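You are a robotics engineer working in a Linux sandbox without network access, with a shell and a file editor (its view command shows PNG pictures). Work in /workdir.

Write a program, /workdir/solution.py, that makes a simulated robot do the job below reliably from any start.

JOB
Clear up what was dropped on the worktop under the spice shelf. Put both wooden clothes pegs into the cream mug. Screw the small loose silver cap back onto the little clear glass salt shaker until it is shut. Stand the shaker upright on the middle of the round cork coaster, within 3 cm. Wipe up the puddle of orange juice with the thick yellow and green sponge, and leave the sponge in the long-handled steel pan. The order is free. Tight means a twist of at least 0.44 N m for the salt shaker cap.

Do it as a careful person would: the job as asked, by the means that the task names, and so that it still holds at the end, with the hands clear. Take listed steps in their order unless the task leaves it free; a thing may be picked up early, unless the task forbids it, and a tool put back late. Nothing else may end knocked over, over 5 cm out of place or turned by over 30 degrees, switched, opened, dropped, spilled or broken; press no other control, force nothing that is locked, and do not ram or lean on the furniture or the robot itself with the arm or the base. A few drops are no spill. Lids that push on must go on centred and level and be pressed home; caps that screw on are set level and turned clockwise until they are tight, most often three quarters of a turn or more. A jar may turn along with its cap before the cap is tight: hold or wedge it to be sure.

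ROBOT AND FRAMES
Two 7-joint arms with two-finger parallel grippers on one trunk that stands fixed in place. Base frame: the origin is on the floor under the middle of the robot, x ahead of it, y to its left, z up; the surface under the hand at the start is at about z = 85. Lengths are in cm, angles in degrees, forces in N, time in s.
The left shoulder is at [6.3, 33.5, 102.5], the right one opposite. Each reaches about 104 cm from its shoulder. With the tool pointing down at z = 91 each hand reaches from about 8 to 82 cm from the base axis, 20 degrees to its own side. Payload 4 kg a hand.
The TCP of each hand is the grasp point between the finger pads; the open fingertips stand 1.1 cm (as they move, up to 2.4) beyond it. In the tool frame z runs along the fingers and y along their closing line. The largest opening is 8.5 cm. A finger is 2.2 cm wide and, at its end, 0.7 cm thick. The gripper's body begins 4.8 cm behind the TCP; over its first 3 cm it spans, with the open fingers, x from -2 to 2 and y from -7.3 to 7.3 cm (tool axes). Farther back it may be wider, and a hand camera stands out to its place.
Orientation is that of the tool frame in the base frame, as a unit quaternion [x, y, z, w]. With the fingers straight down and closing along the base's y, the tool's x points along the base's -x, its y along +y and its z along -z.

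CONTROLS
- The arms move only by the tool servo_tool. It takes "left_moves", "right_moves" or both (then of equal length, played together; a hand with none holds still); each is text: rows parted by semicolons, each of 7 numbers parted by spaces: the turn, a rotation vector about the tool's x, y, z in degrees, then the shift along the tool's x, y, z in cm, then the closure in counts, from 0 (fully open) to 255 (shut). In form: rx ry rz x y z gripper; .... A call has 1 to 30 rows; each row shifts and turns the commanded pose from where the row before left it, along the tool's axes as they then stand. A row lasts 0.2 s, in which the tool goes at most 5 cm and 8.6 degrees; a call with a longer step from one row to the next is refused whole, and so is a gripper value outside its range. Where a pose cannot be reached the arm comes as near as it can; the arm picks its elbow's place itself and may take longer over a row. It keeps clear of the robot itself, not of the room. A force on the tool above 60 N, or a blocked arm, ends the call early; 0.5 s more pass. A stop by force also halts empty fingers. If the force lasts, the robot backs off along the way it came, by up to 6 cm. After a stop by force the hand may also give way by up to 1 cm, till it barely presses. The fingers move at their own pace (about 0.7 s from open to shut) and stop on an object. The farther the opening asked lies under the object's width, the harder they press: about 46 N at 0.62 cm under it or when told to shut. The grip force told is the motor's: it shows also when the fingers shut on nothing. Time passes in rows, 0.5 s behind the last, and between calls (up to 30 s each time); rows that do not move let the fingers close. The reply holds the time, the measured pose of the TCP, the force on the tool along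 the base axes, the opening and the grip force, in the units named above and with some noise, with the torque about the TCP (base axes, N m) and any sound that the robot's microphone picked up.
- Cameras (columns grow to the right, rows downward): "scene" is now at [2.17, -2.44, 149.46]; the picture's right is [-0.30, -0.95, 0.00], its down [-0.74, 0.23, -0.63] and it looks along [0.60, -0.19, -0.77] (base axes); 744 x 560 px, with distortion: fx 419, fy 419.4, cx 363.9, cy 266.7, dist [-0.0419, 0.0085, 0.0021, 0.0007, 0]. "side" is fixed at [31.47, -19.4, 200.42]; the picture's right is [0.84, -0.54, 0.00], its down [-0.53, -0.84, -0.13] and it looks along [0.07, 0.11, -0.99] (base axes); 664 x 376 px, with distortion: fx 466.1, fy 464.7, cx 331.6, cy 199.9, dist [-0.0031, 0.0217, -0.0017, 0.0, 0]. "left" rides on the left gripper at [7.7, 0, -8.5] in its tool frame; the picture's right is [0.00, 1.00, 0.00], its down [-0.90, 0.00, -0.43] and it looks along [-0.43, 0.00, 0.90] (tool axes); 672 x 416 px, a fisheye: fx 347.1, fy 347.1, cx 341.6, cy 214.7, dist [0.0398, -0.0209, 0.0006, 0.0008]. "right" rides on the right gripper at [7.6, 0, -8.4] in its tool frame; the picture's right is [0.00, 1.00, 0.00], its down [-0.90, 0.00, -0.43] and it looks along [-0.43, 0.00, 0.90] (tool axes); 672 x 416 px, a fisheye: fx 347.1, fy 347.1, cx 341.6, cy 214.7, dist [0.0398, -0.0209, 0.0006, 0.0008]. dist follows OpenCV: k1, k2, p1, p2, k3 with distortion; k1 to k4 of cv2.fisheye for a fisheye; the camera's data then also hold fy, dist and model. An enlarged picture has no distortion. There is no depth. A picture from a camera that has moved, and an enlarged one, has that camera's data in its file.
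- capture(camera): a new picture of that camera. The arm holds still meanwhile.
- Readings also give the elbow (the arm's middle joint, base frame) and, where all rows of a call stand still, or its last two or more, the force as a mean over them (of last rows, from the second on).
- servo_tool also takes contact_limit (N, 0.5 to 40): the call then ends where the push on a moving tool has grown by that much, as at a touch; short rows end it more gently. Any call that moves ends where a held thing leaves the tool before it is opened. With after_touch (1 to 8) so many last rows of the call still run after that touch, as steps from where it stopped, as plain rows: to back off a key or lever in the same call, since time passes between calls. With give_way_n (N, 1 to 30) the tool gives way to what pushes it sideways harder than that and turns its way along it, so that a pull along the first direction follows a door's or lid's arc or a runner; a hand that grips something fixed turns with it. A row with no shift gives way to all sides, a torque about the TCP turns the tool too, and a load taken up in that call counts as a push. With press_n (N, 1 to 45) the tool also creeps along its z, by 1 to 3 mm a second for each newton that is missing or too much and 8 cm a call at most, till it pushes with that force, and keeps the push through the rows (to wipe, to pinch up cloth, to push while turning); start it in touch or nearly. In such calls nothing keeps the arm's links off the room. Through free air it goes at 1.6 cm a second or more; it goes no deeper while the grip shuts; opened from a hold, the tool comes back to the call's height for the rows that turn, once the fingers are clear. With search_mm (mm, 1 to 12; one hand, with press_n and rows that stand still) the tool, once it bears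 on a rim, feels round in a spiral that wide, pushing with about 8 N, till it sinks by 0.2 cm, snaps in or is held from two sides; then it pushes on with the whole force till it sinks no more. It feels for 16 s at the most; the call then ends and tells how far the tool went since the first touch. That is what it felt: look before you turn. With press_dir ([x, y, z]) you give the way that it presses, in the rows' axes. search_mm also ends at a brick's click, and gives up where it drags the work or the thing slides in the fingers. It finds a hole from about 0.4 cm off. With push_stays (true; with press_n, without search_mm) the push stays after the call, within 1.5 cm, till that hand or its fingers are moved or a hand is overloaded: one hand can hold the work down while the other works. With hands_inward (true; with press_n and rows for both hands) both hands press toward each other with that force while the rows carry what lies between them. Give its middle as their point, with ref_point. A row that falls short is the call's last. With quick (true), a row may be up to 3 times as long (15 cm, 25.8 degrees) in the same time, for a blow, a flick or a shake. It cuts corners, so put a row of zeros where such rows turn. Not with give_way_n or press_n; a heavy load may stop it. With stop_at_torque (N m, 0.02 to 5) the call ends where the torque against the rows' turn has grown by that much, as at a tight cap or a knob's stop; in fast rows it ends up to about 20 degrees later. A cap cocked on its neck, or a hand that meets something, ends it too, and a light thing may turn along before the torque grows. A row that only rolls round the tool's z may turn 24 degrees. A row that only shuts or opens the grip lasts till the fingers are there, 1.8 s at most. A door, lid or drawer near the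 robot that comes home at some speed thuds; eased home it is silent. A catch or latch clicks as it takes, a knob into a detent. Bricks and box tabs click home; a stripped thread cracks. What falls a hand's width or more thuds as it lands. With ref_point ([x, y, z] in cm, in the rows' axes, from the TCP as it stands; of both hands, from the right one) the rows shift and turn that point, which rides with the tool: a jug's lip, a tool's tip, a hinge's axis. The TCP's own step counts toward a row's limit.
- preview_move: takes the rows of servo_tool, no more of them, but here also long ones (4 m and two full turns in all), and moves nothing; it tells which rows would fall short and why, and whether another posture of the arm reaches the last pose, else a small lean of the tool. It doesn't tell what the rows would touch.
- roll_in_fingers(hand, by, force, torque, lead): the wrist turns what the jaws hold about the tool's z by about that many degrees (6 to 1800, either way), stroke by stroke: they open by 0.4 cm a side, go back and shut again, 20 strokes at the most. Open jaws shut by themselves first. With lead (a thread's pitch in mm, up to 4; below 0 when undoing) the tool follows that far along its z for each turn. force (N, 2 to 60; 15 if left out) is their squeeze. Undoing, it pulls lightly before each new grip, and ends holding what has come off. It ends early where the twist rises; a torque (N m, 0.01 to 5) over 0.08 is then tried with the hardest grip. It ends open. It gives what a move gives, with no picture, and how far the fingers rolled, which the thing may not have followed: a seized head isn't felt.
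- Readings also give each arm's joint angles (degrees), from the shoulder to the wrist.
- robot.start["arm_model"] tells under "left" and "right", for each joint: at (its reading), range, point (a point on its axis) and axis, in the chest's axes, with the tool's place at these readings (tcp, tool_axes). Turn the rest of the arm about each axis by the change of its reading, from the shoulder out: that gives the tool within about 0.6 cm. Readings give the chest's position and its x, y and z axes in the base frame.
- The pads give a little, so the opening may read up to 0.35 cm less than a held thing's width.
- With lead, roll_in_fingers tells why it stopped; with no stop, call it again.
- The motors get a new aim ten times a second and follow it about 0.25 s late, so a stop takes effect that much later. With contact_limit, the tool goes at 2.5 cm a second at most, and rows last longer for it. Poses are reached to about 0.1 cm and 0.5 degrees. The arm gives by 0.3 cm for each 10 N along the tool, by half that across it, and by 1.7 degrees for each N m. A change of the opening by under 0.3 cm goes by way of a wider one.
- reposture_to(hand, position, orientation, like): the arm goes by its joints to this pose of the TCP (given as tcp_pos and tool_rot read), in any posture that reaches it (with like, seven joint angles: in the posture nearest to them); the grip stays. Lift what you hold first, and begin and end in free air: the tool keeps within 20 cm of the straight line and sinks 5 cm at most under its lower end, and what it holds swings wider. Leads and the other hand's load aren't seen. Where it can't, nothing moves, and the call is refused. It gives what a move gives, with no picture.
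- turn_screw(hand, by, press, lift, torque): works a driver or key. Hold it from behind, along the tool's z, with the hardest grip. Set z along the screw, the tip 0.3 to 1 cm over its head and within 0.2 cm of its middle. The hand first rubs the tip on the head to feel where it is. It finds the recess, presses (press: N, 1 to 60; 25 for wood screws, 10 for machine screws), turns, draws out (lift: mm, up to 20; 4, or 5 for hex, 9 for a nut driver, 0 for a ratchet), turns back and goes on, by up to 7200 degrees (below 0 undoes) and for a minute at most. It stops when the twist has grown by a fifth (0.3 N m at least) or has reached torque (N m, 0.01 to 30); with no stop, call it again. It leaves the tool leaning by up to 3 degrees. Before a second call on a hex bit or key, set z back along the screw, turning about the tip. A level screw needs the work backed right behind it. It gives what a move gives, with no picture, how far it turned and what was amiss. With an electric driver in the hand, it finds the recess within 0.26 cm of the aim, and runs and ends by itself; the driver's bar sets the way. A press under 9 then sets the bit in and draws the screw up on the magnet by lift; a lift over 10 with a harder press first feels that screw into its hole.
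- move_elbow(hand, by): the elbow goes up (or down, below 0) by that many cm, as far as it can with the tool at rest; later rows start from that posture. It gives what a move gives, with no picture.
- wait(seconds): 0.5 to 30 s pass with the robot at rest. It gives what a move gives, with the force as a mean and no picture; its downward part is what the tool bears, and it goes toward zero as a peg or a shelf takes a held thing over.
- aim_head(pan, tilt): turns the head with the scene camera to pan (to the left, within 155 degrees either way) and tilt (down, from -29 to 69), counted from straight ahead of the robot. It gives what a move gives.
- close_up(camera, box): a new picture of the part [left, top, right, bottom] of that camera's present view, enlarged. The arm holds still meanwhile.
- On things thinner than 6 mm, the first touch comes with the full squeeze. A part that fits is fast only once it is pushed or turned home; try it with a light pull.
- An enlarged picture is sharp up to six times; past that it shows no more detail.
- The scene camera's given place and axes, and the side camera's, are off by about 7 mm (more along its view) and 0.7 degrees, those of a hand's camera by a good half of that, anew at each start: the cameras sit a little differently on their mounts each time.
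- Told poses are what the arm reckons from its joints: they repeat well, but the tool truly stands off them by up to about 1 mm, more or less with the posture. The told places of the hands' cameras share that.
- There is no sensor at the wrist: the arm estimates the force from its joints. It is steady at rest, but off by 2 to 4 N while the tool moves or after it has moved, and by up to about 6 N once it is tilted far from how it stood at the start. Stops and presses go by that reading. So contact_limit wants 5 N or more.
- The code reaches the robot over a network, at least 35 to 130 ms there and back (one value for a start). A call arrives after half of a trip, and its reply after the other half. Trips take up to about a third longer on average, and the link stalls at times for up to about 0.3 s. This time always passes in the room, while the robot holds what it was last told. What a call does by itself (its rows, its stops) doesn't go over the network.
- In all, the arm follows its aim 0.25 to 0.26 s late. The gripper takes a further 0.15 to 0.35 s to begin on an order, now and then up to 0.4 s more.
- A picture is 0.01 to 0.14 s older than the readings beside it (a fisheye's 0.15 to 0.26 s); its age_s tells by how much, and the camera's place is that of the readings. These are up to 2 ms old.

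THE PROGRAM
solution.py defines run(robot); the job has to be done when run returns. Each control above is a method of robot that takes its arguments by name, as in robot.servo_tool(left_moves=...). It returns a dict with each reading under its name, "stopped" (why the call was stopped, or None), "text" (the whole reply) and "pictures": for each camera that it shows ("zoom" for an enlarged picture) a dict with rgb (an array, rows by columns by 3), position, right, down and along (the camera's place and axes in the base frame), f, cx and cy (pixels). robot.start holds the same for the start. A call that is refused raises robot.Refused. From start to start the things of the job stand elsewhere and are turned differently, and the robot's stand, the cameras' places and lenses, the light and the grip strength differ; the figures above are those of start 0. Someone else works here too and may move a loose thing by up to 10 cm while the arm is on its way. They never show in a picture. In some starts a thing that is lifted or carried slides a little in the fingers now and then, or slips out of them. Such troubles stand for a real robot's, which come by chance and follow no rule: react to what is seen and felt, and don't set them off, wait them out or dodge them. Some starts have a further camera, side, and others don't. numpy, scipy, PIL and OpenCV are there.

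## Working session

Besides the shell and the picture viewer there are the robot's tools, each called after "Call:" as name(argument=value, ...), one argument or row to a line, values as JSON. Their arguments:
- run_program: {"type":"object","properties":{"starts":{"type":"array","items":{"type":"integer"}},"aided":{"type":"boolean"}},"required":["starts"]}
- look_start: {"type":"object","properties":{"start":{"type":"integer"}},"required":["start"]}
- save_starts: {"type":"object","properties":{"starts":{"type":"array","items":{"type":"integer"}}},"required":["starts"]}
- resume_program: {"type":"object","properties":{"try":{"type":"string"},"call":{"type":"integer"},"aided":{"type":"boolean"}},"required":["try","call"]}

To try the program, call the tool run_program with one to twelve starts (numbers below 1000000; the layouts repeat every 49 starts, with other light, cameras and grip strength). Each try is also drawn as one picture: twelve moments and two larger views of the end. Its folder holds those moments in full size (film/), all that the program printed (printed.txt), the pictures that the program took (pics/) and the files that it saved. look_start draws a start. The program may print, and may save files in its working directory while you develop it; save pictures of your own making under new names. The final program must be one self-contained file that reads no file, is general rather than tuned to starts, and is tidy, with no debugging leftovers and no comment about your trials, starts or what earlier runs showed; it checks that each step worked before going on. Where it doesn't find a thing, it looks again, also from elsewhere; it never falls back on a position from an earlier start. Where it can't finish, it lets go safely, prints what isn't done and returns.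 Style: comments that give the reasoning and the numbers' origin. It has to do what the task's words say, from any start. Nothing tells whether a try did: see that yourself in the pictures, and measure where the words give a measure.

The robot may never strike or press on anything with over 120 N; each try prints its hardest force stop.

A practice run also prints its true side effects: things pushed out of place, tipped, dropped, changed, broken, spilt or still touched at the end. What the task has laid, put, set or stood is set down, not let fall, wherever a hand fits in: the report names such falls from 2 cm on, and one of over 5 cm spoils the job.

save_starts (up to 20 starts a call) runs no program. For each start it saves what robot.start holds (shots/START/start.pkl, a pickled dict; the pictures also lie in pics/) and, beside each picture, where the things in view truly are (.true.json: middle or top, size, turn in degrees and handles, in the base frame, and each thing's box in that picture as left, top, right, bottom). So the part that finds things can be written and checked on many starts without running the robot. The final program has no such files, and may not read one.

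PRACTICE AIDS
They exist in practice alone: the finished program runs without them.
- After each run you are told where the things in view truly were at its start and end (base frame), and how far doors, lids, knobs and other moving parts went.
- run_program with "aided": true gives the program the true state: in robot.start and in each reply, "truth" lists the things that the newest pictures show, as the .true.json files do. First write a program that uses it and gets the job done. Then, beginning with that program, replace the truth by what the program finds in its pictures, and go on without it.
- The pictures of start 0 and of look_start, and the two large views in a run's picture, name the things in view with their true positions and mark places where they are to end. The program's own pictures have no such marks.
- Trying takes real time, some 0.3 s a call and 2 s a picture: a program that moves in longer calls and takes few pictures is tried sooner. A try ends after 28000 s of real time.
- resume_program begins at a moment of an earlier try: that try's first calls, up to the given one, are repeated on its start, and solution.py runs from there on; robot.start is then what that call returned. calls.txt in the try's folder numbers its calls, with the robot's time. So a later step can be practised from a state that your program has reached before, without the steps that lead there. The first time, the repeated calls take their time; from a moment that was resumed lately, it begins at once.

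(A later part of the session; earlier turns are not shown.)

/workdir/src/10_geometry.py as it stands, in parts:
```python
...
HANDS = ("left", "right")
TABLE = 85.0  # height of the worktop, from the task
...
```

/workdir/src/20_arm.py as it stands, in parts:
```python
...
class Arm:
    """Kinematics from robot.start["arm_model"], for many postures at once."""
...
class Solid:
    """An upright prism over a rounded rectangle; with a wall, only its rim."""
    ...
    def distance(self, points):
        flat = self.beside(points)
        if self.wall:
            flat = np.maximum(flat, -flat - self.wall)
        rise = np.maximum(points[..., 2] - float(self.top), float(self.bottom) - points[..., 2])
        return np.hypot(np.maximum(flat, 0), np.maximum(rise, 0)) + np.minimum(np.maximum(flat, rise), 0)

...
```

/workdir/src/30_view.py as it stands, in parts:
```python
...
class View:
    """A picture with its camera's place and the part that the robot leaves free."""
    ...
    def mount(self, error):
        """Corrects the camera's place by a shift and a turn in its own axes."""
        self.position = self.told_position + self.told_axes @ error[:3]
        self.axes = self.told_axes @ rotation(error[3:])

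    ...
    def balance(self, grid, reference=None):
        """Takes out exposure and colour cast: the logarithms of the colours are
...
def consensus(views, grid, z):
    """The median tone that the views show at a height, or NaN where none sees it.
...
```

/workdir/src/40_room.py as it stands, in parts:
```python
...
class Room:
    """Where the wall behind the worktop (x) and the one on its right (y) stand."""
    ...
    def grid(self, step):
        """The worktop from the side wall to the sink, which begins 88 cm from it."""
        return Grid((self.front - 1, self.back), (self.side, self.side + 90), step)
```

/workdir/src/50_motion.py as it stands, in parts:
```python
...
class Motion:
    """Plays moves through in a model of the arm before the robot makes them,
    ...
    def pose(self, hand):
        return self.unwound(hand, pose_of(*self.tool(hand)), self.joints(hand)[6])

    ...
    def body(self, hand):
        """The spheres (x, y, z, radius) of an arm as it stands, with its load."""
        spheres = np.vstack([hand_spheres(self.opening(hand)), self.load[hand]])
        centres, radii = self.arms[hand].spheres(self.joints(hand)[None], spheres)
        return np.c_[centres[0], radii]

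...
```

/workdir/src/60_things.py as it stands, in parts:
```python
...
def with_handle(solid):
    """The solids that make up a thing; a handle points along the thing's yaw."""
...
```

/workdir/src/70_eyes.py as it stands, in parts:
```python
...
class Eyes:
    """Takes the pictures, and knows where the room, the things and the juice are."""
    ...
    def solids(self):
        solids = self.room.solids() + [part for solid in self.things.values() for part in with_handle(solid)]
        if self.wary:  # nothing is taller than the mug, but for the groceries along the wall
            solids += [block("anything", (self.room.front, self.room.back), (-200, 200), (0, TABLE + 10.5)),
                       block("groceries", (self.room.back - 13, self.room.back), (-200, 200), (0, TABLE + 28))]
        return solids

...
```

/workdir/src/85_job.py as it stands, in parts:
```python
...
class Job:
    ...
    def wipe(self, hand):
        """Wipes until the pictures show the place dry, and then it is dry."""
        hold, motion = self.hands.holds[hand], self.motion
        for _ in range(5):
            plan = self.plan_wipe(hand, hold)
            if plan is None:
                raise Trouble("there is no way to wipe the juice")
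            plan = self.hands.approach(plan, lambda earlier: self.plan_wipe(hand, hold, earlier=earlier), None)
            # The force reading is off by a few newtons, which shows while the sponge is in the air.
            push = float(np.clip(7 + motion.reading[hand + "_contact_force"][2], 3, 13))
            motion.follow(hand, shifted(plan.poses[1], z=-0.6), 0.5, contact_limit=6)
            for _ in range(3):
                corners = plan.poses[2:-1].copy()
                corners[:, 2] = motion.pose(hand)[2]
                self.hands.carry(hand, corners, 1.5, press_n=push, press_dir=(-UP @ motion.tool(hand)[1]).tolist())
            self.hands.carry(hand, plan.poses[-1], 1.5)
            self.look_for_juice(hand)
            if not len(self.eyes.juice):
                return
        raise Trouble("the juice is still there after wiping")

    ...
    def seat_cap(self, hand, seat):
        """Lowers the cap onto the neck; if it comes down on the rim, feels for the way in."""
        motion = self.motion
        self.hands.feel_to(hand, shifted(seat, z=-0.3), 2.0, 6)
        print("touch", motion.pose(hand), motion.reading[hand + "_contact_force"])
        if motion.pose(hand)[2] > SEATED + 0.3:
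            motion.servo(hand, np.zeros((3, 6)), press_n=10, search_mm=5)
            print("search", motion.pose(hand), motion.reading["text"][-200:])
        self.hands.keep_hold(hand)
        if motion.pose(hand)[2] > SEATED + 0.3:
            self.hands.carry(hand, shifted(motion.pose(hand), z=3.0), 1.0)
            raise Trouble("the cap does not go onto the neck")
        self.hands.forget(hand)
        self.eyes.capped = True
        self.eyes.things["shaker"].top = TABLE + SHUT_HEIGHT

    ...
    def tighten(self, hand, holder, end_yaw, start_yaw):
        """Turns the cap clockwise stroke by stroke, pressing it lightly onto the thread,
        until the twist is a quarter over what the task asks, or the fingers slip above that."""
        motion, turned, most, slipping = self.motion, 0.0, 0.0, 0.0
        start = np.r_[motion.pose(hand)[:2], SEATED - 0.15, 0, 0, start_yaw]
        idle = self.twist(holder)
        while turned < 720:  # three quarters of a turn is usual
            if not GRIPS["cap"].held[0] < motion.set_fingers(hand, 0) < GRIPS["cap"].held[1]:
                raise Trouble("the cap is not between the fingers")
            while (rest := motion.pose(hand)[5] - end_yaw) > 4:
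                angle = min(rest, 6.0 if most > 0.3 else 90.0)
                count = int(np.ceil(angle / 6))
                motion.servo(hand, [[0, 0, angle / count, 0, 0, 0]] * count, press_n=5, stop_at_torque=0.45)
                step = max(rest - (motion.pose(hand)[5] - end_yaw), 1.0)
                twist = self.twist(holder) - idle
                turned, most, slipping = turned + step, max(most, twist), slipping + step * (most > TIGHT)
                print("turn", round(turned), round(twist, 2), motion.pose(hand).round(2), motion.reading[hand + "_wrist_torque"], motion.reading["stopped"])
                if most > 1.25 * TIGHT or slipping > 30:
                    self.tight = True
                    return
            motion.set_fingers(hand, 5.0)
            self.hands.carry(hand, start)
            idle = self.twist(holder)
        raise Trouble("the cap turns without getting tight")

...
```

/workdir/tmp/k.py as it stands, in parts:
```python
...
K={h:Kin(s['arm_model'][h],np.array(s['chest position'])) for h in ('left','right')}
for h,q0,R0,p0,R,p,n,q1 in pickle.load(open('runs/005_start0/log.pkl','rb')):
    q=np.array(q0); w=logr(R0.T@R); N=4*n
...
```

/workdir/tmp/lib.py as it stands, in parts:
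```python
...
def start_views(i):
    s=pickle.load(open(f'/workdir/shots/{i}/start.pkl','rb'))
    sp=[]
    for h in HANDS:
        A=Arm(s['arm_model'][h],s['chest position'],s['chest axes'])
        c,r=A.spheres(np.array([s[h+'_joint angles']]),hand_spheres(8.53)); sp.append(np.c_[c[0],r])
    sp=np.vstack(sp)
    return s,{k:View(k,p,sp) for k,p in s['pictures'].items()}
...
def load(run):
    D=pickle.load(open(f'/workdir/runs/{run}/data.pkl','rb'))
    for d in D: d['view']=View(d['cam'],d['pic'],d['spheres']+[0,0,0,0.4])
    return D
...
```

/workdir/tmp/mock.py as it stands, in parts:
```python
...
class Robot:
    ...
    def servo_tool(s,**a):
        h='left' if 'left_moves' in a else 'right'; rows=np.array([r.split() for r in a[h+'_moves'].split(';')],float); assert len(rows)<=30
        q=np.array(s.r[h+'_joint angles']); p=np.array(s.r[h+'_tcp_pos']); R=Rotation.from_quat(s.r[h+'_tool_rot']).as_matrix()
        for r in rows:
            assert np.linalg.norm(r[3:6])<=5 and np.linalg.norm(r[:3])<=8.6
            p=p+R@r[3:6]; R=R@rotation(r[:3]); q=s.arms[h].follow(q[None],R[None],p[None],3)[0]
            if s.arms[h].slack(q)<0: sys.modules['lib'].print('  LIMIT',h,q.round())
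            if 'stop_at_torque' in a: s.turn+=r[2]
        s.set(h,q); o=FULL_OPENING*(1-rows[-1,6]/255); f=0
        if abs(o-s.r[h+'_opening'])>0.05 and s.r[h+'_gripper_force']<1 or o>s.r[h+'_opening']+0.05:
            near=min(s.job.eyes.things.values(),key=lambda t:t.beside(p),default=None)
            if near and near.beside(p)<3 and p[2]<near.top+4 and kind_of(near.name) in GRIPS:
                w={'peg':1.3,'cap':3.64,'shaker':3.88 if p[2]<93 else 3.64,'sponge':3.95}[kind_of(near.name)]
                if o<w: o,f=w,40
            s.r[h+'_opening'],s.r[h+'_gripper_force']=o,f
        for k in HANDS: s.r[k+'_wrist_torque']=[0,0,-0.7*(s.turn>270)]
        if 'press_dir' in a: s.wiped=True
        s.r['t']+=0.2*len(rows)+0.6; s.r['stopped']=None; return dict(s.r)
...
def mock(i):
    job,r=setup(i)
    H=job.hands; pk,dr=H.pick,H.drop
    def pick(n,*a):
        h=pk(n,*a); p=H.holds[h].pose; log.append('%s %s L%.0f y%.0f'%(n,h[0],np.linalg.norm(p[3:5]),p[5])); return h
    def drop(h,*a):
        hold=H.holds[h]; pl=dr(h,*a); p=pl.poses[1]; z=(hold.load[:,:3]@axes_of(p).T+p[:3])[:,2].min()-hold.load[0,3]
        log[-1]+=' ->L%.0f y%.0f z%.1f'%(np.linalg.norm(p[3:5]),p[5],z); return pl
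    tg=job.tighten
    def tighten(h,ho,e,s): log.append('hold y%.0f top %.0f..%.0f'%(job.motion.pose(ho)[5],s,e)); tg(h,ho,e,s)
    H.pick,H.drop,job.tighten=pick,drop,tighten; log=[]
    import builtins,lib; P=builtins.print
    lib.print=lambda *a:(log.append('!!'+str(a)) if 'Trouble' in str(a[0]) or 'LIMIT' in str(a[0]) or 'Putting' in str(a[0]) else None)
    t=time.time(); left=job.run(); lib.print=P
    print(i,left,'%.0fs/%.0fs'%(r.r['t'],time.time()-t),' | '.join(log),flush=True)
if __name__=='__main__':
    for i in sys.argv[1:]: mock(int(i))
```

```bash
cd /workdir && ls runs/013_start0 runs/013_start0/film && cut -c1-220 runs/013_start0/printed.txt | head -120; echo ------; cat runs/013_start3/printed.txt | cut -c1-250
```

```text
runs/013_start0:
calls.txt
film
film.png
pics
printed.txt
solution.py

runs/013_start0/film:
00_0s.png
01_48s.png
02_112s.png
03_163s.png
04_233s.png
05_322s.png
06_491s.png
07_597s.png
08_653s.png
09_731s.png
10_847s.png
11_996s.png
70 s: put the peg 1 into the mug.
121 s: put the peg 2 into the mug.
176 s: wipe up the juice and leave the sponge in the pan.
251 s: screw the cap onto the shaker.
touch [  32.27        -10.54         95.36          0.            0.
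 -209.65621705] [0.2, -0.3, 0.6]
search [ 3.28600000e+01 -1.07500000e+01  9.46900000e+01 -5.80370325e-02
  2.49696877e-01 -2.06960252e+02] , 0.0, 0.0], [0.0, 1.0, 0.0], [0.0, 0.0, 1.0]]
head pan, tilt: [-9.8, 54.5]
stopped in row 3 (left hand): it sank and bears again, or is held from two sides; the commanded pose is now the measured one
turn 43 0.2 [ 3.2810e+01 -1.0810e+01  9.4620e+01 -4.5000e-01 -2.4000e-01 -2.4989e+02] [-0.04, 0.58, 0.05] None
turn 83 0.23 [ 3.2820e+01 -1.0820e+01  9.4180e+01 -3.2000e-01 -6.0000e-02 -2.5021e+02] [-0.13, 0.21, 0.1] None
turn 122 -0.07 [ 3.2850e+01 -1.0850e+01  9.4210e+01  3.2000e-01  6.0000e-02 -2.4964e+02] [-0.09, 0.46, 0.15] None
turn 162 -0.11 [  32.88  -10.79   94.14    0.33    0.47 -249.89] [-0.3, 0.64, 0.03] None
turn 202 -0.09 [ 3.2860e+01 -1.0770e+01  9.4200e+01 -7.0000e-02 -9.0000e-02 -2.5005e+02] [-0.3, 0.52, 0.1] None
turn 241 -0.16 [ 3.2900e+01 -1.0650e+01  9.4240e+01  5.7000e-01  2.0000e-02 -2.5005e+02] [-0.07, 0.41, 0.08] None
turn 258 0.17 [ 3.3070e+01 -1.0610e+01  9.4200e+01 -2.0000e-01 -1.7000e-01 -2.2631e+02] [-0.06, 0.34, -0.1] None
turn 260 -0.14 [  33.08  -10.62   94.17   -0.25   -0.27 -228.77] [0.09, 0.24, -0.43] None
turn 265 -0.19 [  33.14  -10.71   94.17   -0.31   -0.36 -233.59] [-0.18, 0.16, -0.39] None
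turn 269 -0.01 [  33.16  -10.73   94.16   -0.38   -0.45 -237.64] [0.02, 0.33, -0.18] None
turn 271 0.03 [  33.24  -10.75   94.17   -0.39   -0.44 -240.  ] [0.07, 0.1, -0.11] None
turn 274 -0.25 [  33.25  -10.73   94.16   -0.45   -0.53 -242.26] [0.02, 0.19, -0.29] None
turn 277 -0.28 [  33.29  -10.71   94.12   -0.37   -0.58 -245.09] [0.1, 0.14, -0.32] None
turn 279 -0.1 [  33.31  -10.72   94.12   -0.32   -0.48 -247.67] [0.01, -0.08, -0.04] None
turn 289 -0.37 [ 3.3090e+01 -1.0530e+01  9.4470e+01  1.5000e-01  7.0000e-02 -2.1977e+02] [-0.03, 0.06, -0.15] None
turn 292 -0.55 [ 3.3190e+01 -1.0540e+01  9.4460e+01  1.7000e-01 -1.9000e-01 -2.2231e+02] [0.06, 0.23, -0.2] None
turn 295 -0.43 [ 3.3230e+01 -1.0560e+01  9.4450e+01  1.2000e-01 -3.0000e-01 -2.2503e+02] [0.08, 0.08, -0.16] None
turn 297 -0.36 [ 3.3330e+01 -1.0560e+01  9.4420e+01  7.0000e-02 -4.1000e-01 -2.2729e+02] [0.11, 0.17, -0.26] None
turn 300 -0.33 [ 3.3360e+01 -1.0590e+01  9.4410e+01 -9.0000e-02 -4.6000e-01 -2.3041e+02] [0.03, 0.07, -0.14] None
turn 302 -0.34 [ 3.3430e+01 -1.0620e+01  9.4370e+01 -5.0000e-02 -6.2000e-01 -2.3287e+02] [0.04, 0.07, -0.31] None
turn 317 -0.31 [ 3.3430e+01 -1.0610e+01  9.4320e+01  2.2000e-01 -7.0000e-01 -2.4716e+02] [-0.02, 0.07, -0.2] None
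turn 319 -0.18 [ 3.3120e+01 -1.0590e+01  9.4500e+01  2.1000e-01  3.0000e-01 -2.1227e+02] [0.2, 0.25, -0.31] None
turn 322 -0.35 [ 3.3200e+01 -1.0620e+01  9.4490e+01  2.2000e-01 -7.0000e-02 -2.1589e+02] [0.08, 0.23, -0.38] None
turn 333 -0.26 [ 3.3330e+01 -1.0650e+01  9.4420e+01  4.7000e-01 -7.0000e-02 -2.2631e+02] [-0.02, 0.44, -0.27] None
turn 336 -0.04 [  33.39  -10.65   94.41    0.37   -0.3  -229.9 ] [0.12, 0.24, -0.08] None
turn 338 -0.04 [  33.45  -10.71   94.41    0.31   -0.41 -231.95] [0.18, 0.39, -0.23] None
turn 341 0.19 [  33.53  -10.7    94.44    0.3    -0.41 -234.26] [0.03, 0.24, 0.0] None
turn 342 0.05 [ 3.3550e+01 -1.0740e+01  9.4420e+01  1.4000e-01 -7.2000e-01 -2.3595e+02] [0.08, 0.31, -0.11] None
turn 344 -0.0 [ 3.354e+01 -1.070e+01  9.443e+01  2.000e-02 -6.700e-01 -2.378e+02] [0.26, 0.23, -0.19] None
turn 347 -0.01 [ 3.3550e+01 -1.0660e+01  9.4430e+01 -1.9000e-01 -5.5000e-01 -2.4057e+02] [0.26, 0.24, -0.15] None
turn 350 0.07 [ 3.3540e+01 -1.0620e+01  9.4430e+01 -2.0000e-01 -5.5000e-01 -2.4293e+02] [0.03, 0.1, -0.14] None
turn 353 -0.31 [ 3.3540e+01 -1.0580e+01  9.4420e+01 -1.8000e-01 -7.0000e-01 -2.4592e+02] [0.08, 0.12, -0.25] None
turn 355 0.12 [ 3.3570e+01 -1.0450e+01  9.4420e+01 -1.3000e-01 -6.0000e-01 -2.4808e+02] [0.03, -0.02, 0.23] None
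turn 366 -0.34 [ 3.298e+01 -1.048e+01  9.458e+01  1.600e-01  4.300e-01 -2.206e+02] [0.11, 0.0, -0.14] None
turn 369 -0.12 [ 3.2900e+01 -1.0460e+01  9.4600e+01  9.0000e-02  8.3000e-01 -2.2431e+02] [0.07, 0.13, -0.31] None
turn 377 0.22 [ 3.3070e+01 -1.0390e+01  9.4580e+01 -1.0000e-02  5.1000e-01 -2.3185e+02] [0.16, 0.34, -0.04] None
turn 380 0.04 [ 3.3090e+01 -1.0340e+01  9.4580e+01 -9.0000e-02  5.7000e-01 -2.3503e+02] [-0.15, 0.31, -0.08] None
turn 382 0.01 [ 3.3010e+01 -1.0100e+01  9.4610e+01 -1.9000e-01  3.7000e-01 -2.3687e+02] [-0.18, 0.32, -0.14] None
turn 384 0.14 [  33.    -10.04   94.6    -0.6     0.34 -239.18] [0.0, 0.13, 0.03] None
turn 387 -0.21 [  32.95  -10.08   94.6    -0.75    0.31 -241.59] [-0.13, 0.06, -0.27] None
turn 394 0.11 [  32.85   -9.98   94.68   -0.77   -0.31 -248.65] [0.08, 0.25, 0.1] None
turn 432 0.48 [  32.66  -10.32   94.77    0.33    0.88 -249.22] [0.07, 0.16, 0.55] None
turn 437 -0.03 [ 3.273e+01 -1.061e+01  9.464e+01 -2.500e-01 -4.000e-02 -2.160e+02] [0.18, 0.38, 0.15] None
turn 442 0.09 [  32.82  -10.61   94.63   -0.41   -0.46 -220.35] [-0.01, 0.25, 0.05] None
turn 444 0.17 [  32.7   -10.27   94.7    -0.46   -0.56 -222.56] [0.06, 0.13, 0.02] None
turn 446 0.36 [  32.67  -10.05   94.68   -0.58   -0.51 -224.67] [0.1, 0.28, -0.05] None
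turn 447 0.24 [  32.7   -10.14   94.65   -0.48   -0.55 -225.39] [0.06, 0.11, -0.3] None
turn 450 0.55 [  32.68   -9.93   94.65   -0.54   -0.63 -229.13] [0.03, 0.24, 0.24] None
turn 454 0.42 [  32.55   -9.68   94.72   -0.66   -0.82 -232.62] [0.25, -0.01, 0.13] None
turn 459 0.37 [  32.54   -9.73   94.65   -0.6    -0.85 -238.15] [0.04, 0.17, 0.31] None
turn 465 0.57 [  32.55   -9.81   94.68   -0.7    -0.91 -244.01] [0.08, 0.26, 0.52] None
597 s: stand the shaker on the coaster.
Trouble: the shaker is not where it was.
643 s: stand the shaker on the coaster.
Trouble: the shaker has not been found.
680 s: wipe up the juice and leave the sponge in the pan.
Trouble: the pan has not been found.
720 s: wipe up the juice and leave the sponge in the pan.
Trouble: the pan has not been found.
760 s: stand the shaker on the coaster.
Trouble: the shaker has not been found.
800 s: wipe up the juice and leave the sponge in the pan.
Trouble: the pan has not been found.
837 s: wipe up the juice and leave the sponge in the pan.
Trouble: the pan has not been found.
879 s: stand the shaker on the coaster.
Trouble: the shaker has not been found.
914 s: wipe up the juice and leave the sponge in the pan.
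Trouble: the pan has not been found.
958 s: stand the shaker on the coaster.
Trouble: the shaker has not been found.
Not done: stand the shaker on the coaster.
------
81 s: put the peg 1 into the mug.
The mug has moved by 8 cm.
Trouble: the mug is not where it was.
Trouble: the right hand was stopped: stopped in row 6 (right hand): the arm was blocked (upper arm on something outside); the commanded pose is now the measured one.
Trouble: the right hand was stopped: stopped in row 6 (right hand): the arm was blocked (upper arm on something outside); the commanded pose is now the measured one.
316 s: put the peg 2 into the mug.
364 s: wipe up the juice and leave the sponge in the pan.
Trouble: the pan is not where it was.
510 s: screw the cap onto the shaker.
The shaker has moved by 6 cm.
The shaker has moved by 28 cm.
Trouble: the right hand finds no way to the shaker any more.
Trouble: the right hand was stopped: the arm fell short.
Trouble: the left hand was stopped: the arm fell short.
Trouble: the right hand was stopped: the arm fell short.
Not done: put the peg 1 into the mug; wipe up the juice and leave the sponge in the pan; screw the cap onto the shaker.
```

View /workdir/runs/013_start0/film.png

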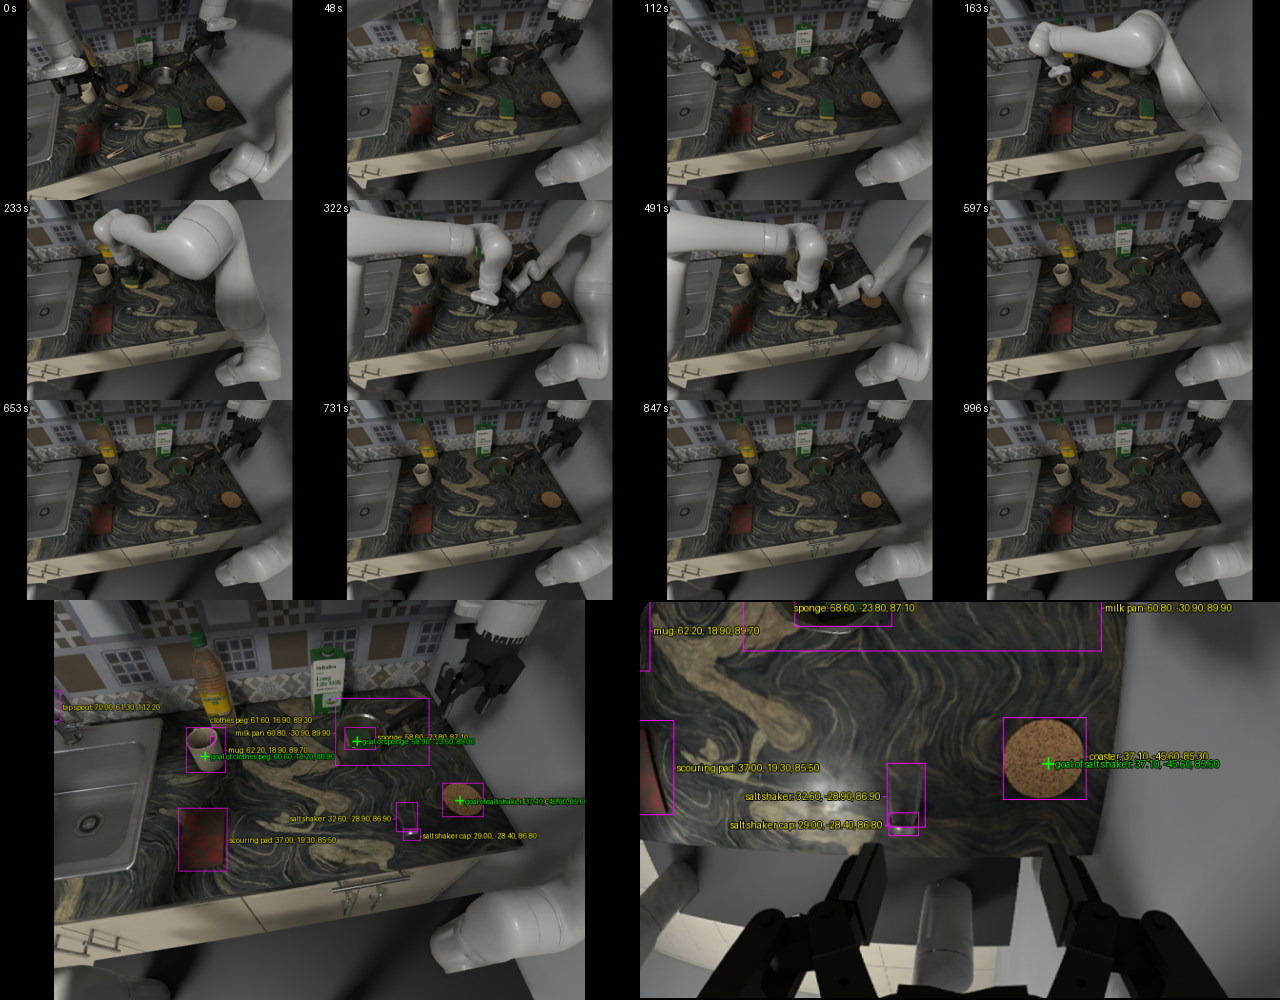

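```bash
cd /workdir && head -5 runs/013_start0/calls.txt | cut -c1-300; grep -n "" runs/013_start0/calls.txt | awk 'NR>=505 && NR<=545' | cut -c1-200; ls runs/013_start0/pics | wc -l;  ls runs/013_start0/pics | sed -n '1,10p'
```

```text
1 6.5 s servo_tool
2 8.5 s reposture_to
3 14.9 s servo_tool
4 17.7 s reposture_to
5 18.9 s aim_head
505:505 738.1 s capture
506:506 739.5 s servo_tool
507:507 739.5 s capture
508:508 741.0 s servo_tool
509:509 741.0 s capture
510:510 743.7 s servo_tool
511:511 745.5 s servo_tool
512:512 745.5 s capture
513:513 746.9 s servo_tool
514:514 747.0 s capture
515:515 748.4 s servo_tool
516:516 748.4 s capture
517:517 750.7 s servo_tool
518:518 750.7 s capture
519:519 752.2 s servo_tool
520:520 752.2 s capture
521:521 753.6 s servo_tool
522:522 753.7 s capture
523:523 757.1 s reposture_to
524:524 760.2 s servo_tool
525:525 769.7 s servo_tool
526:526 770.7 s servo_tool
527:527 770.7 s capture
528:528 770.8 s close_up
529:529 770.9 s close_up
530:530 771.0 s close_up
531:531 771.1 s close_up
532:532 771.2 s close_up
533:533 771.3 s close_up
534:534 772.5 s servo_tool
535:535 772.5 s capture
536:536 773.9 s servo_tool
537:537 774.0 s capture
538:538 775.4 s servo_tool
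539:539 775.4 s capture
540:540 778.0 s servo_tool
541:541 778.0 s capture
542:542 779.5 s servo_tool
543:543 779.5 s capture
544:544 780.9 s servo_tool
545:545 781.0 s capture
526
000_left.json
000_left.png
000_right.json
000_right.png
000_scene.json
000_scene.png
000_side.json
000_side.png
008_scene.json
008_scene.png
```

View /workdir/runs/013_start0/film/06_491s.png

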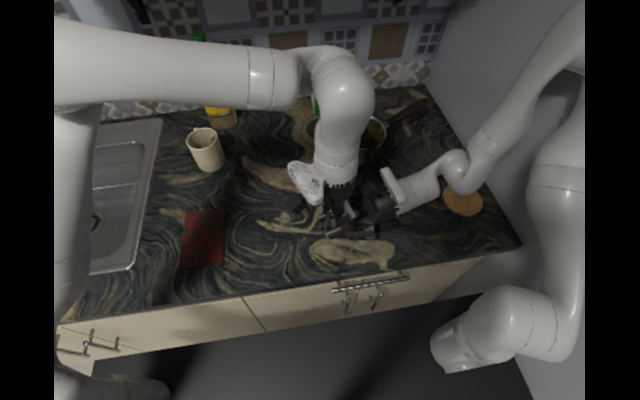

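View /workdir/runs/013_start3/film.png

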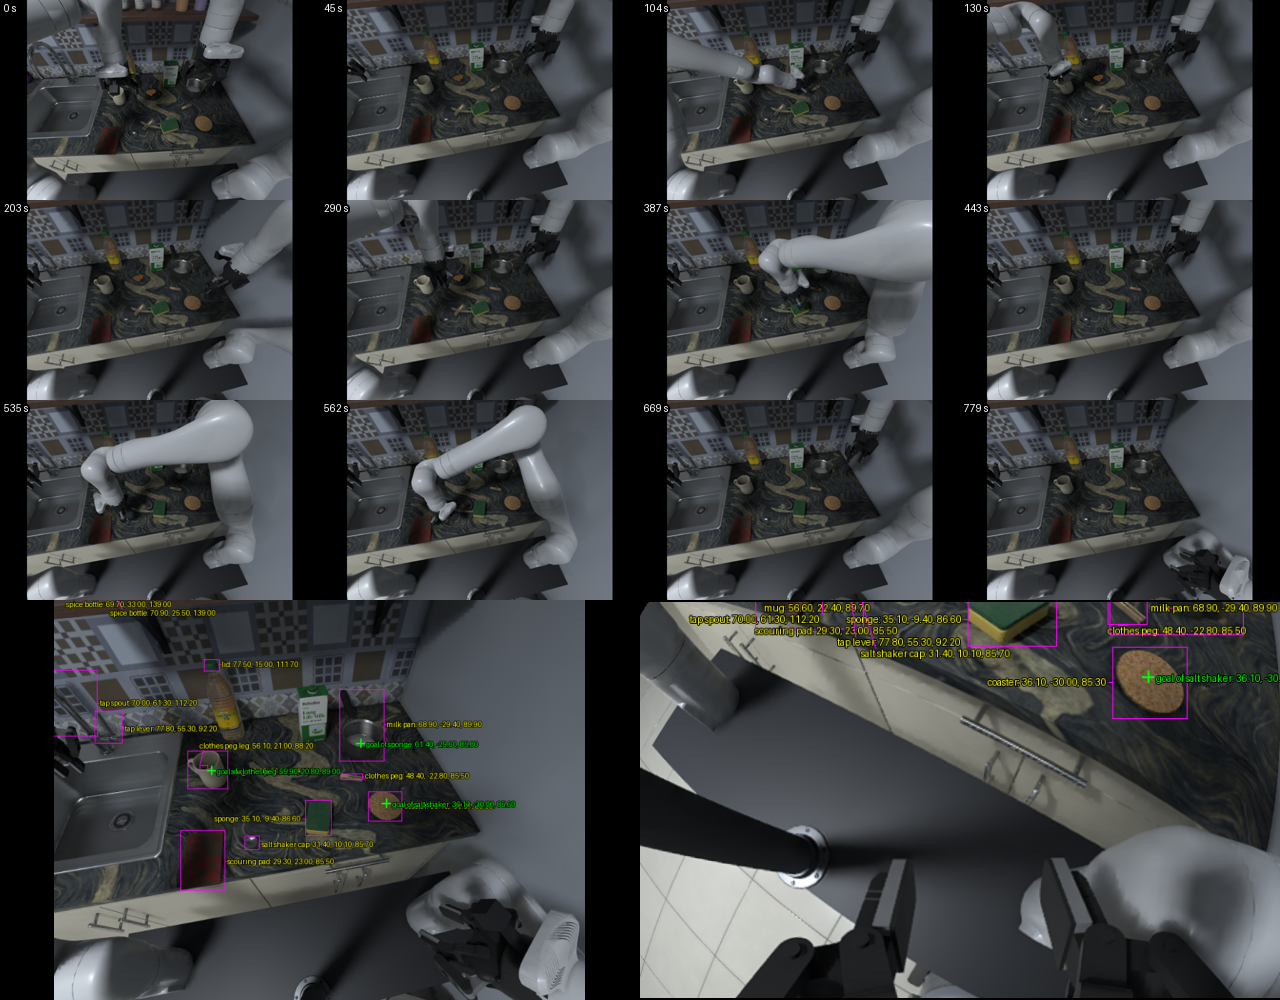

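```bash
cd /workdir && df -h . | tail -1 && du -sh runs/013_start0 && cat runs/013_start0/pics/008_scene.json | head -c 600; echo; sed -n 5,12p runs/013_start0/calls.txt; ls runs/013_start0/pics | sed -n '9,24p'
mkdir -p dev && cat > dev/spy.py <<'EOF'


import pickle as _pickle, sys as _sys, copy as _copy, time as _time
_plain_run = run


class _Spy:
    def __init__(s, robot):
        s._r, s.start, s.Refused, s._f, s._n = robot, robot.start, robot.Refused, open("log.pkl", "wb"), 0
        s._put("start", {}, robot.start)

    def _put(s, name, args, reply):
        fr, stack, job = _sys._getframe(2), [], None
        while fr:
            stack.append(fr.f_code.co_name)
            if isinstance(fr.f_locals.get("self"), Job): job = fr.f_locals["self"]
            fr = fr.f_back
        r = dict(reply)
        r["pictures"] = {k: {a: b for a, b in p.items() if a != "rgb"} for k, p in (reply.get("pictures") or {}).items()}
        st = {}
        if job is not None and hasattr(job, "hands"):
            E = job.eyes
            st = dict(things={k: dict(vars(v)) for k, v in E.things.items()}, room=(E.room.back, E.room.side), mounts=E.mounts,
                      holds={h: dict(solid=dict(vars(v.solid)), pose=v.pose, width=v.width) for h, v in job.hands.holds.items()},
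                      load=job.motion.load, juice=len(E.juice), wary=E.wary)
        _pickle.dump(dict(n=s._n, name=name, args=args, reply=r, stack=stack, state=st, cpu=_time.process_time()), s._f); s._f.flush(); s._n += 1

    def __getattr__(s, name):
        def f(**args):
            try: reply = getattr(s._r, name)(**args)
            except s.Refused as e:
                s._put(name, args, dict(refused=str(e))); raise
            s._put(name, args, reply)
            return reply
        return f


def run(robot):
    np.set_printoptions(precision=2, suppress=True, linewidth=200)
    _plain_run(_Spy(robot))
EOF
cat > build.sh <<'EOF'
#!/bin/sh
cd /workdir && cat src/[0-9]*.py > solution.py
if [ "$1" = dev ]; then cat dev/spy.py >> solution.py; fi
python3 -c "import ast;ast.parse(open('solution.py').read())" && wc solution.py
EOF
grep -n "" runs/013_start0/calls.txt | awk '{print $2,$4}' | awk 'NR>370 && NR<420' | tr '\n' ';'
```

```text
/dev/vda        252G  2.6G   79G   4% /
128M	runs/013_start0
{"position": [2.02, -1.33, 148.94], "right": [-0.171, -0.9853, 0.0], "down": [-0.8023, 0.1392, -0.5805], "along": [0.5719, -0.0992, -0.8143], "f": 419.0, "cx": 363.9, "cy": 266.7, "fy": 419.4, "dist": [-0.0419, 0.0085, 0.0021, 0.0007, 0], "model": "radial", "age_s": 0.124}
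5 18.9 s aim_head
6 18.9 s capture
7 19.0 s close_up
8 19.1 s close_up
9 19.1 s close_up
10 19.2 s close_up
11 19.3 s close_up
12 19.4 s close_up
008_scene.json
008_scene.png
009_zoom.json
009_zoom.png
010_zoom.json
010_zoom.png
011_zoom.json
011_zoom.png
012_zoom.json
012_zoom.png
013_zoom.json
013_zoom.png
014_zoom.json
014_zoom.png
016_right.json
016_right.png
579.8 servo_tool;585.6 servo_tool;593.0 servo_tool;595.6 servo_tool;596.6 servo_tool;596.6 capture;601.0 servo_tool;604.9 servo_tool;605.0 capture;605.0 capture;606.2 servo_tool;609.8 servo_tool;609.8 capture;609.9 close_up;610.0 close_up;610.1 close_up;610.2 close_up;610.3 close_up;610.4 close_up;611.8 servo_tool;611.8 capture;613.2 servo_tool;613.3 capture;614.7 servo_tool;614.7 capture;617.0 servo_tool;617.1 capture;618.5 servo_tool;618.6 capture;620.0 servo_tool;620.1 capture;623.4 reposture_to;626.0 servo_tool;627.7 servo_tool;627.8 capture;629.2 servo_tool;629.2 capture;630.7 servo_tool;630.7 capture;633.0 servo_tool;633.1 capture;634.5 servo_tool;634.6 capture;636.0 servo_tool;636.0 capture;639.5 reposture_to;642.6 servo_tool;652.4 servo_tool;653.4 servo_tool;
```

```bash
cd /workdir && awk 'NR>=360 && NR<=381' runs/013_start0/calls.txt | tr '\n' ';'; ls runs/013_start0/pics | grep png | awk -F_ '$1>=150 && $1<=390' | tr '\n' ' '; cat tmp/mm.py
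```

```text
360 565.5 s wait;361 566.6 s wait;362 567.3 s servo_tool;363 568.4 s wait;364 569.4 s wait;365 570.2 s servo_tool;366 571.2 s wait;367 572.3 s wait;368 574.2 s servo_tool;369 576.3 s servo_tool;370 577.5 s servo_tool;371 579.8 s servo_tool;372 585.6 s servo_tool;373 593.0 s servo_tool;374 595.6 s servo_tool;375 596.6 s servo_tool;376 596.6 s capture;377 601.0 s servo_tool;378 604.9 s servo_tool;379 605.0 s capture;380 605.0 s capture;381 606.2 s servo_tool;150_zoom.png 154_scene.png 155_left.png 156_zoom.png 162_scene.png 163_left.png 164_zoom.png 169_scene.png 170_right.png 171_zoom.png import sys,cv2,numpy as np
# usage: mm.py out cols width gain files...
out,cols,w,gain=sys.argv[1],int(sys.argv[2]),int(sys.argv[3]),float(sys.argv[4])
ims=[]
for f in sys.argv[5:]:
    im=cv2.imread(f); im=cv2.resize(im,(w,int(im.shape[0]*w/im.shape[1])),interpolation=cv2.INTER_AREA)
    im=np.clip(im*gain,0,255).astype(np.uint8)
    cv2.putText(im,f.split('/')[-1][:-4],(4,16),0,0.5,(0,255,255),1); ims.append(im)
h=max(i.shape[0] for i in ims)
ims=[np.vstack([i,np.zeros((h-i.shape[0],w,3),np.uint8)]) for i in ims]
while len(ims)%cols: ims.append(np.zeros_like(ims[0]))
cv2.imwrite(out,np.vstack([np.hstack(ims[k:k+cols]) for k in range(0,len(ims),cols)]))
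```

```bash
cd /workdir && ls runs/013_start0/pics | grep png | sed 's/.png//' | tr '\n' ' ' | cut -c1-3000; echo; grep -E "capture|close_up" runs/013_start0/calls.txt | awk '{print $1}' | tr '\n' ' ' | cut -c1-900
```

```text
000_left 000_right 000_scene 000_side 008_scene 009_zoom 010_zoom 011_zoom 012_zoom 013_zoom 014_zoom 016_right 018_right 020_right 023_right 025_right 027_right 032_left 035_left 037_left 039_left 042_left 044_left 048_zoom 050_zoom 051_zoom 052_zoom 054_right 055_zoom 062_scene 063_left 064_zoom 072_scene 073_left 077_left 078_scene 084_scene 085_zoom 089_scene 090_right 091_zoom 098_scene 099_right 102_right 103_scene 110_scene 111_zoom 115_scene 116_right 117_zoom 124_scene 125_right 134_scene 135_right 136_zoom 138_scene 139_right 142_right 143_scene 149_scene 150_zoom 154_scene 155_left 156_zoom 162_scene 163_left 164_zoom 169_scene 170_right 171_zoom 409_scene 412_scene 413_right 416_scene 417_zoom 418_zoom 419_zoom 420_zoom 421_zoom 422_zoom 424_right 426_right 428_right 430_right 432_right 434_right 438_left 440_left 442_left 444_left 446_left 448_left 454_scene 455_zoom 456_zoom 457_zoom 458_zoom 459_zoom 460_zoom 462_right 464_right 466_right 468_right 470_right 472_right 475_left 477_left 479_left 481_left 483_left 485_left 490_scene 491_zoom 492_zoom 493_zoom 494_zoom 495_zoom 496_zoom 498_right 500_right 502_right 504_right 506_right 508_right 512_left 514_left 516_left 518_left 520_left 522_left 527_scene 528_zoom 529_zoom 530_zoom 531_zoom 532_zoom 533_zoom 535_right 537_right 539_right 541_right 543_right 545_right 548_left 550_left 552_left 554_left 556_left 558_left 564_scene 565_zoom 566_zoom 567_zoom 568_zoom 569_zoom 570_zoom 572_right 574_right 576_right 578_right 580_right 582_right 586_left 588_left 590_left 592_left 594_left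 596_left 600_scene 601_zoom 602_zoom 603_zoom 604_zoom 605_zoom 606_zoom 608_right 610_right 612_right 614_right 616_right 618_right 621_left 623_left 625_left 627_left 629_left 631_left 635_scene 636_zoom 637_zoom 638_zoom 639_zoom 640_zoom 641_zoom 643_right 645_right 647_right 649_right 651_right 653_right 657_left 659_left 661_left 663_left 665_left 667_left 672_scene 673_zoom 674_zoom 675_zoom 676_zoom 677_zoom 678_zoom 680_right 682_right 684_right 686_right 688_right 690_right 693_left 695_left 697_left 699_left 701_left 703_left 707_scene 708_zoom 709_zoom 710_zoom 711_zoom 712_zoom 713_zoom 715_right 717_right 719_right 721_right 723_right 725_right 729_left 731_left 733_left 735_left 737_left 739_left 745_scene 746_zoom 747_zoom 748_zoom 749_zoom 750_zoom 751_zoom 753_right 755_right 757_right 759_right 761_right 763_right 766_left 768_left 770_left 772_left 774_left 776_left 

6 7 8 9 10 11 12 14 16 18 20 22 24 28 30 32 34 36 38 41 42 43 44 46 47 52 53 54 60 61 64 65 70 71 74 75 76 82 83 86 87 93 94 97 98 99 105 106 114 115 116 118 119 122 123 129 130 133 134 135 141 142 143 148 149 150 376 379 380 383 384 385 386 387 388 389 391 393 395 397 399 401 405 407 409 411 413 415 420 421 422 423 424 425 426 428 430 432 434 436 438 441 443 445 447 449 451 455 456 457 458 459 460 461 463 465 467 469 471 473 477 479 481 483 485 487 491 492 493 494 495 496 497 499 501 503 505 507 509 512 514 516 518 520 522 527 528 529 530 531 532 533 535 537 539 541 543 545 549 551 553 555 557 559 563 564 565 566 567 568 569 571 573 575 577 579 581 584 586 588 590 592 594 598 599 600 601 602 603 604 606 608 610 612 614 616 620 622 624 626 628 630 635 636 637 638 639 640 641 643 645 647 649 651 653 656 658 660 662 664 666 670 671 672 673 674 675 676 678 680 682 684 686 688 692 694 696 69
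```

```bash
cd /workdir && python3 - <<'EOF'
s=open('dev/spy.py').read()
s=s.replace('''    _plain_run(_Spy(robot))
''','''    import builtins
    spy, n = _Spy(robot), [0]
    def say(*a):
        builtins.print("[%d]" % spy._n, *a)
        n[0] += str(a[0]).startswith("Trouble")
        if n[0] >= _LIMIT: raise SystemExit
    globals()["print"] = say
    try: _plain_run(spy)
    except SystemExit: pass
_LIMIT = 4
''')
open('dev/spy.py','w').write(s)
s=open('src/85_job.py').read()
import re
s='\n'.join(l for l in s.split('\n') if not l.strip().startswith(('print("touch"','print("search"','print("turn"')))
open('src/85_job.py','w').write(s)
EOF
./build.sh dev
cat > tmp/log.py <<'EOF'
from lib import *
class Log(list):
    def __init__(s,run):
        s.dir=glob.glob(f'/workdir/runs/{run}*')[0] if not os.path.isdir(f'/workdir/runs/{run}') else f'/workdir/runs/{run}'
        f=open(s.dir+'/log.pkl','rb')
        while True:
            try: s.append(pickle.load(f))
            except EOFError: break
        pics=sorted(p for p in glob.glob(s.dir+'/pics/*.png') if not os.path.basename(p).startswith('000'))
        want=[e for e in s if e['name'] in('capture','close_up') and 'refused' not in e['reply']]
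        for e,p in zip(want,pics[-len(want):] if want else []): e['file']=p
        st=s[0]['reply']; s.arms={h:Arm(st['arm_model'][h],st['chest position'],st['chest axes']) for h in HANDS}
        R={}
        for e in s: R={**R,**e['reply']}; e['R']=R
    def motion(s,n):
        class Rb: start=s[0]['reply']
        M=Motion(Rb); M.reading=dict(s[n]['R']); st=s[n]['state']
        if st:
            M.load=st['load']; room=Room(*st['room']); M.solids=lambda:room.solids()+[p for t in s.things(n).values() for p in with_handle(t)]
        return M
    def things(s,n): return {k:Solid(**v) for k,v in s[n]['state']['things'].items()}
    def picture(s,n):
        e=s[n]; (k,p),=e['reply']['pictures'].items(); return e['args']['camera'],{**p,'rgb':cv2.imread(e['file'])[...,::-1]}
    def eyes(s,n):
        """Eyes as they were at call n (marble reference rebuilt from the first survey)"""
        E=Eyes.__new__(Eyes); st=s[n]['state']; E.room=Room(*st['room']); E.mounts=st['mounts']; E.things=s.things(n); E.capped=False; E.juice=np.zeros((0,2)); E.puddle=None; E.wary=False
        if not hasattr(s,'marble'):
            s.marble=None; first=next(i for i,e in enumerate(s) if e['state'] and e['state']['mounts'])
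            V=[s.view(i,E.mounts,E.room,None) for i in range(first) if 'file' in s[i]][1:]
            s.marble=consensus(V,E.room.grid(0.5),TABLE)
        E.marble=s.marble; E.motion=s.motion(n); return E
    def view(s,n,mounts=None,room=None,marble=0):
        if mounts is None:
            E=s.eyes(len(s)-1); mounts,room,marble=E.mounts,E.room,E.marble
        M=s.motion(n); cam,p=s.picture(n); v=View(cam,p,np.vstack([M.body(h) for h in HANDS])+[0,0,0,0.4]); v.mount(mounts[cam]); v.balance(room.grid(0.5),marble); return v
    def line(s,n):
        e=s[n]; R=e['R']; a=e['args']; h=a.get('hand') or ('left' if 'left_moves' in a else 'right' if 'right_moves' in a else None)
        st=[x for x in e['stack'] if x not in('f','call','servo','follow','run','<module>','_put','go','<listcomp>','<genexpr>','main','view_of','look')][:3]
        o='%d %.0fs %s %s'%(n,R['t'],e['name'].replace('servo_tool','sv'),'<'.join(st))
        if h:
            M=s.motion(n); o+=' %s %s o%.2f F%s'%(h[0],M.pose(h).round(1),R[h+'_opening'],np.round(R[h+'_contact_force']))
        if 'file' in e: o+=' '+os.path.basename(e['file'])
        if e['reply'].get('stopped'): o+=' STOP '+e['reply']['stopped'][:90]
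        if 'refused' in e['reply']: o+=' REFUSED '+e['reply']['refused']
        for l in e['reply'].get('text','').split('\n'):
            if 'sound' in l.lower() or 'heard' in l.lower(): o+=' ['+l[:60]+']'
        return o
    def gaps(s,n,hand):
        M=s.motion(n); B=M.body(hand); out=[]
        for so in M.solids():
            d=so.distance(B[:,:3])-B[:,3]; out.append((round(d.min(),1),so.name,int(d.argmin())-len(B)))
        return sorted(out)[:3]
if __name__=='__main__':
    L=Log(sys.argv[1])
    for n in range(int(sys.argv[2]),min(int(sys.argv[3]),len(L))): print(L.line(n))
EOF
```

```text
  2044  12133 102837 solution.py
```

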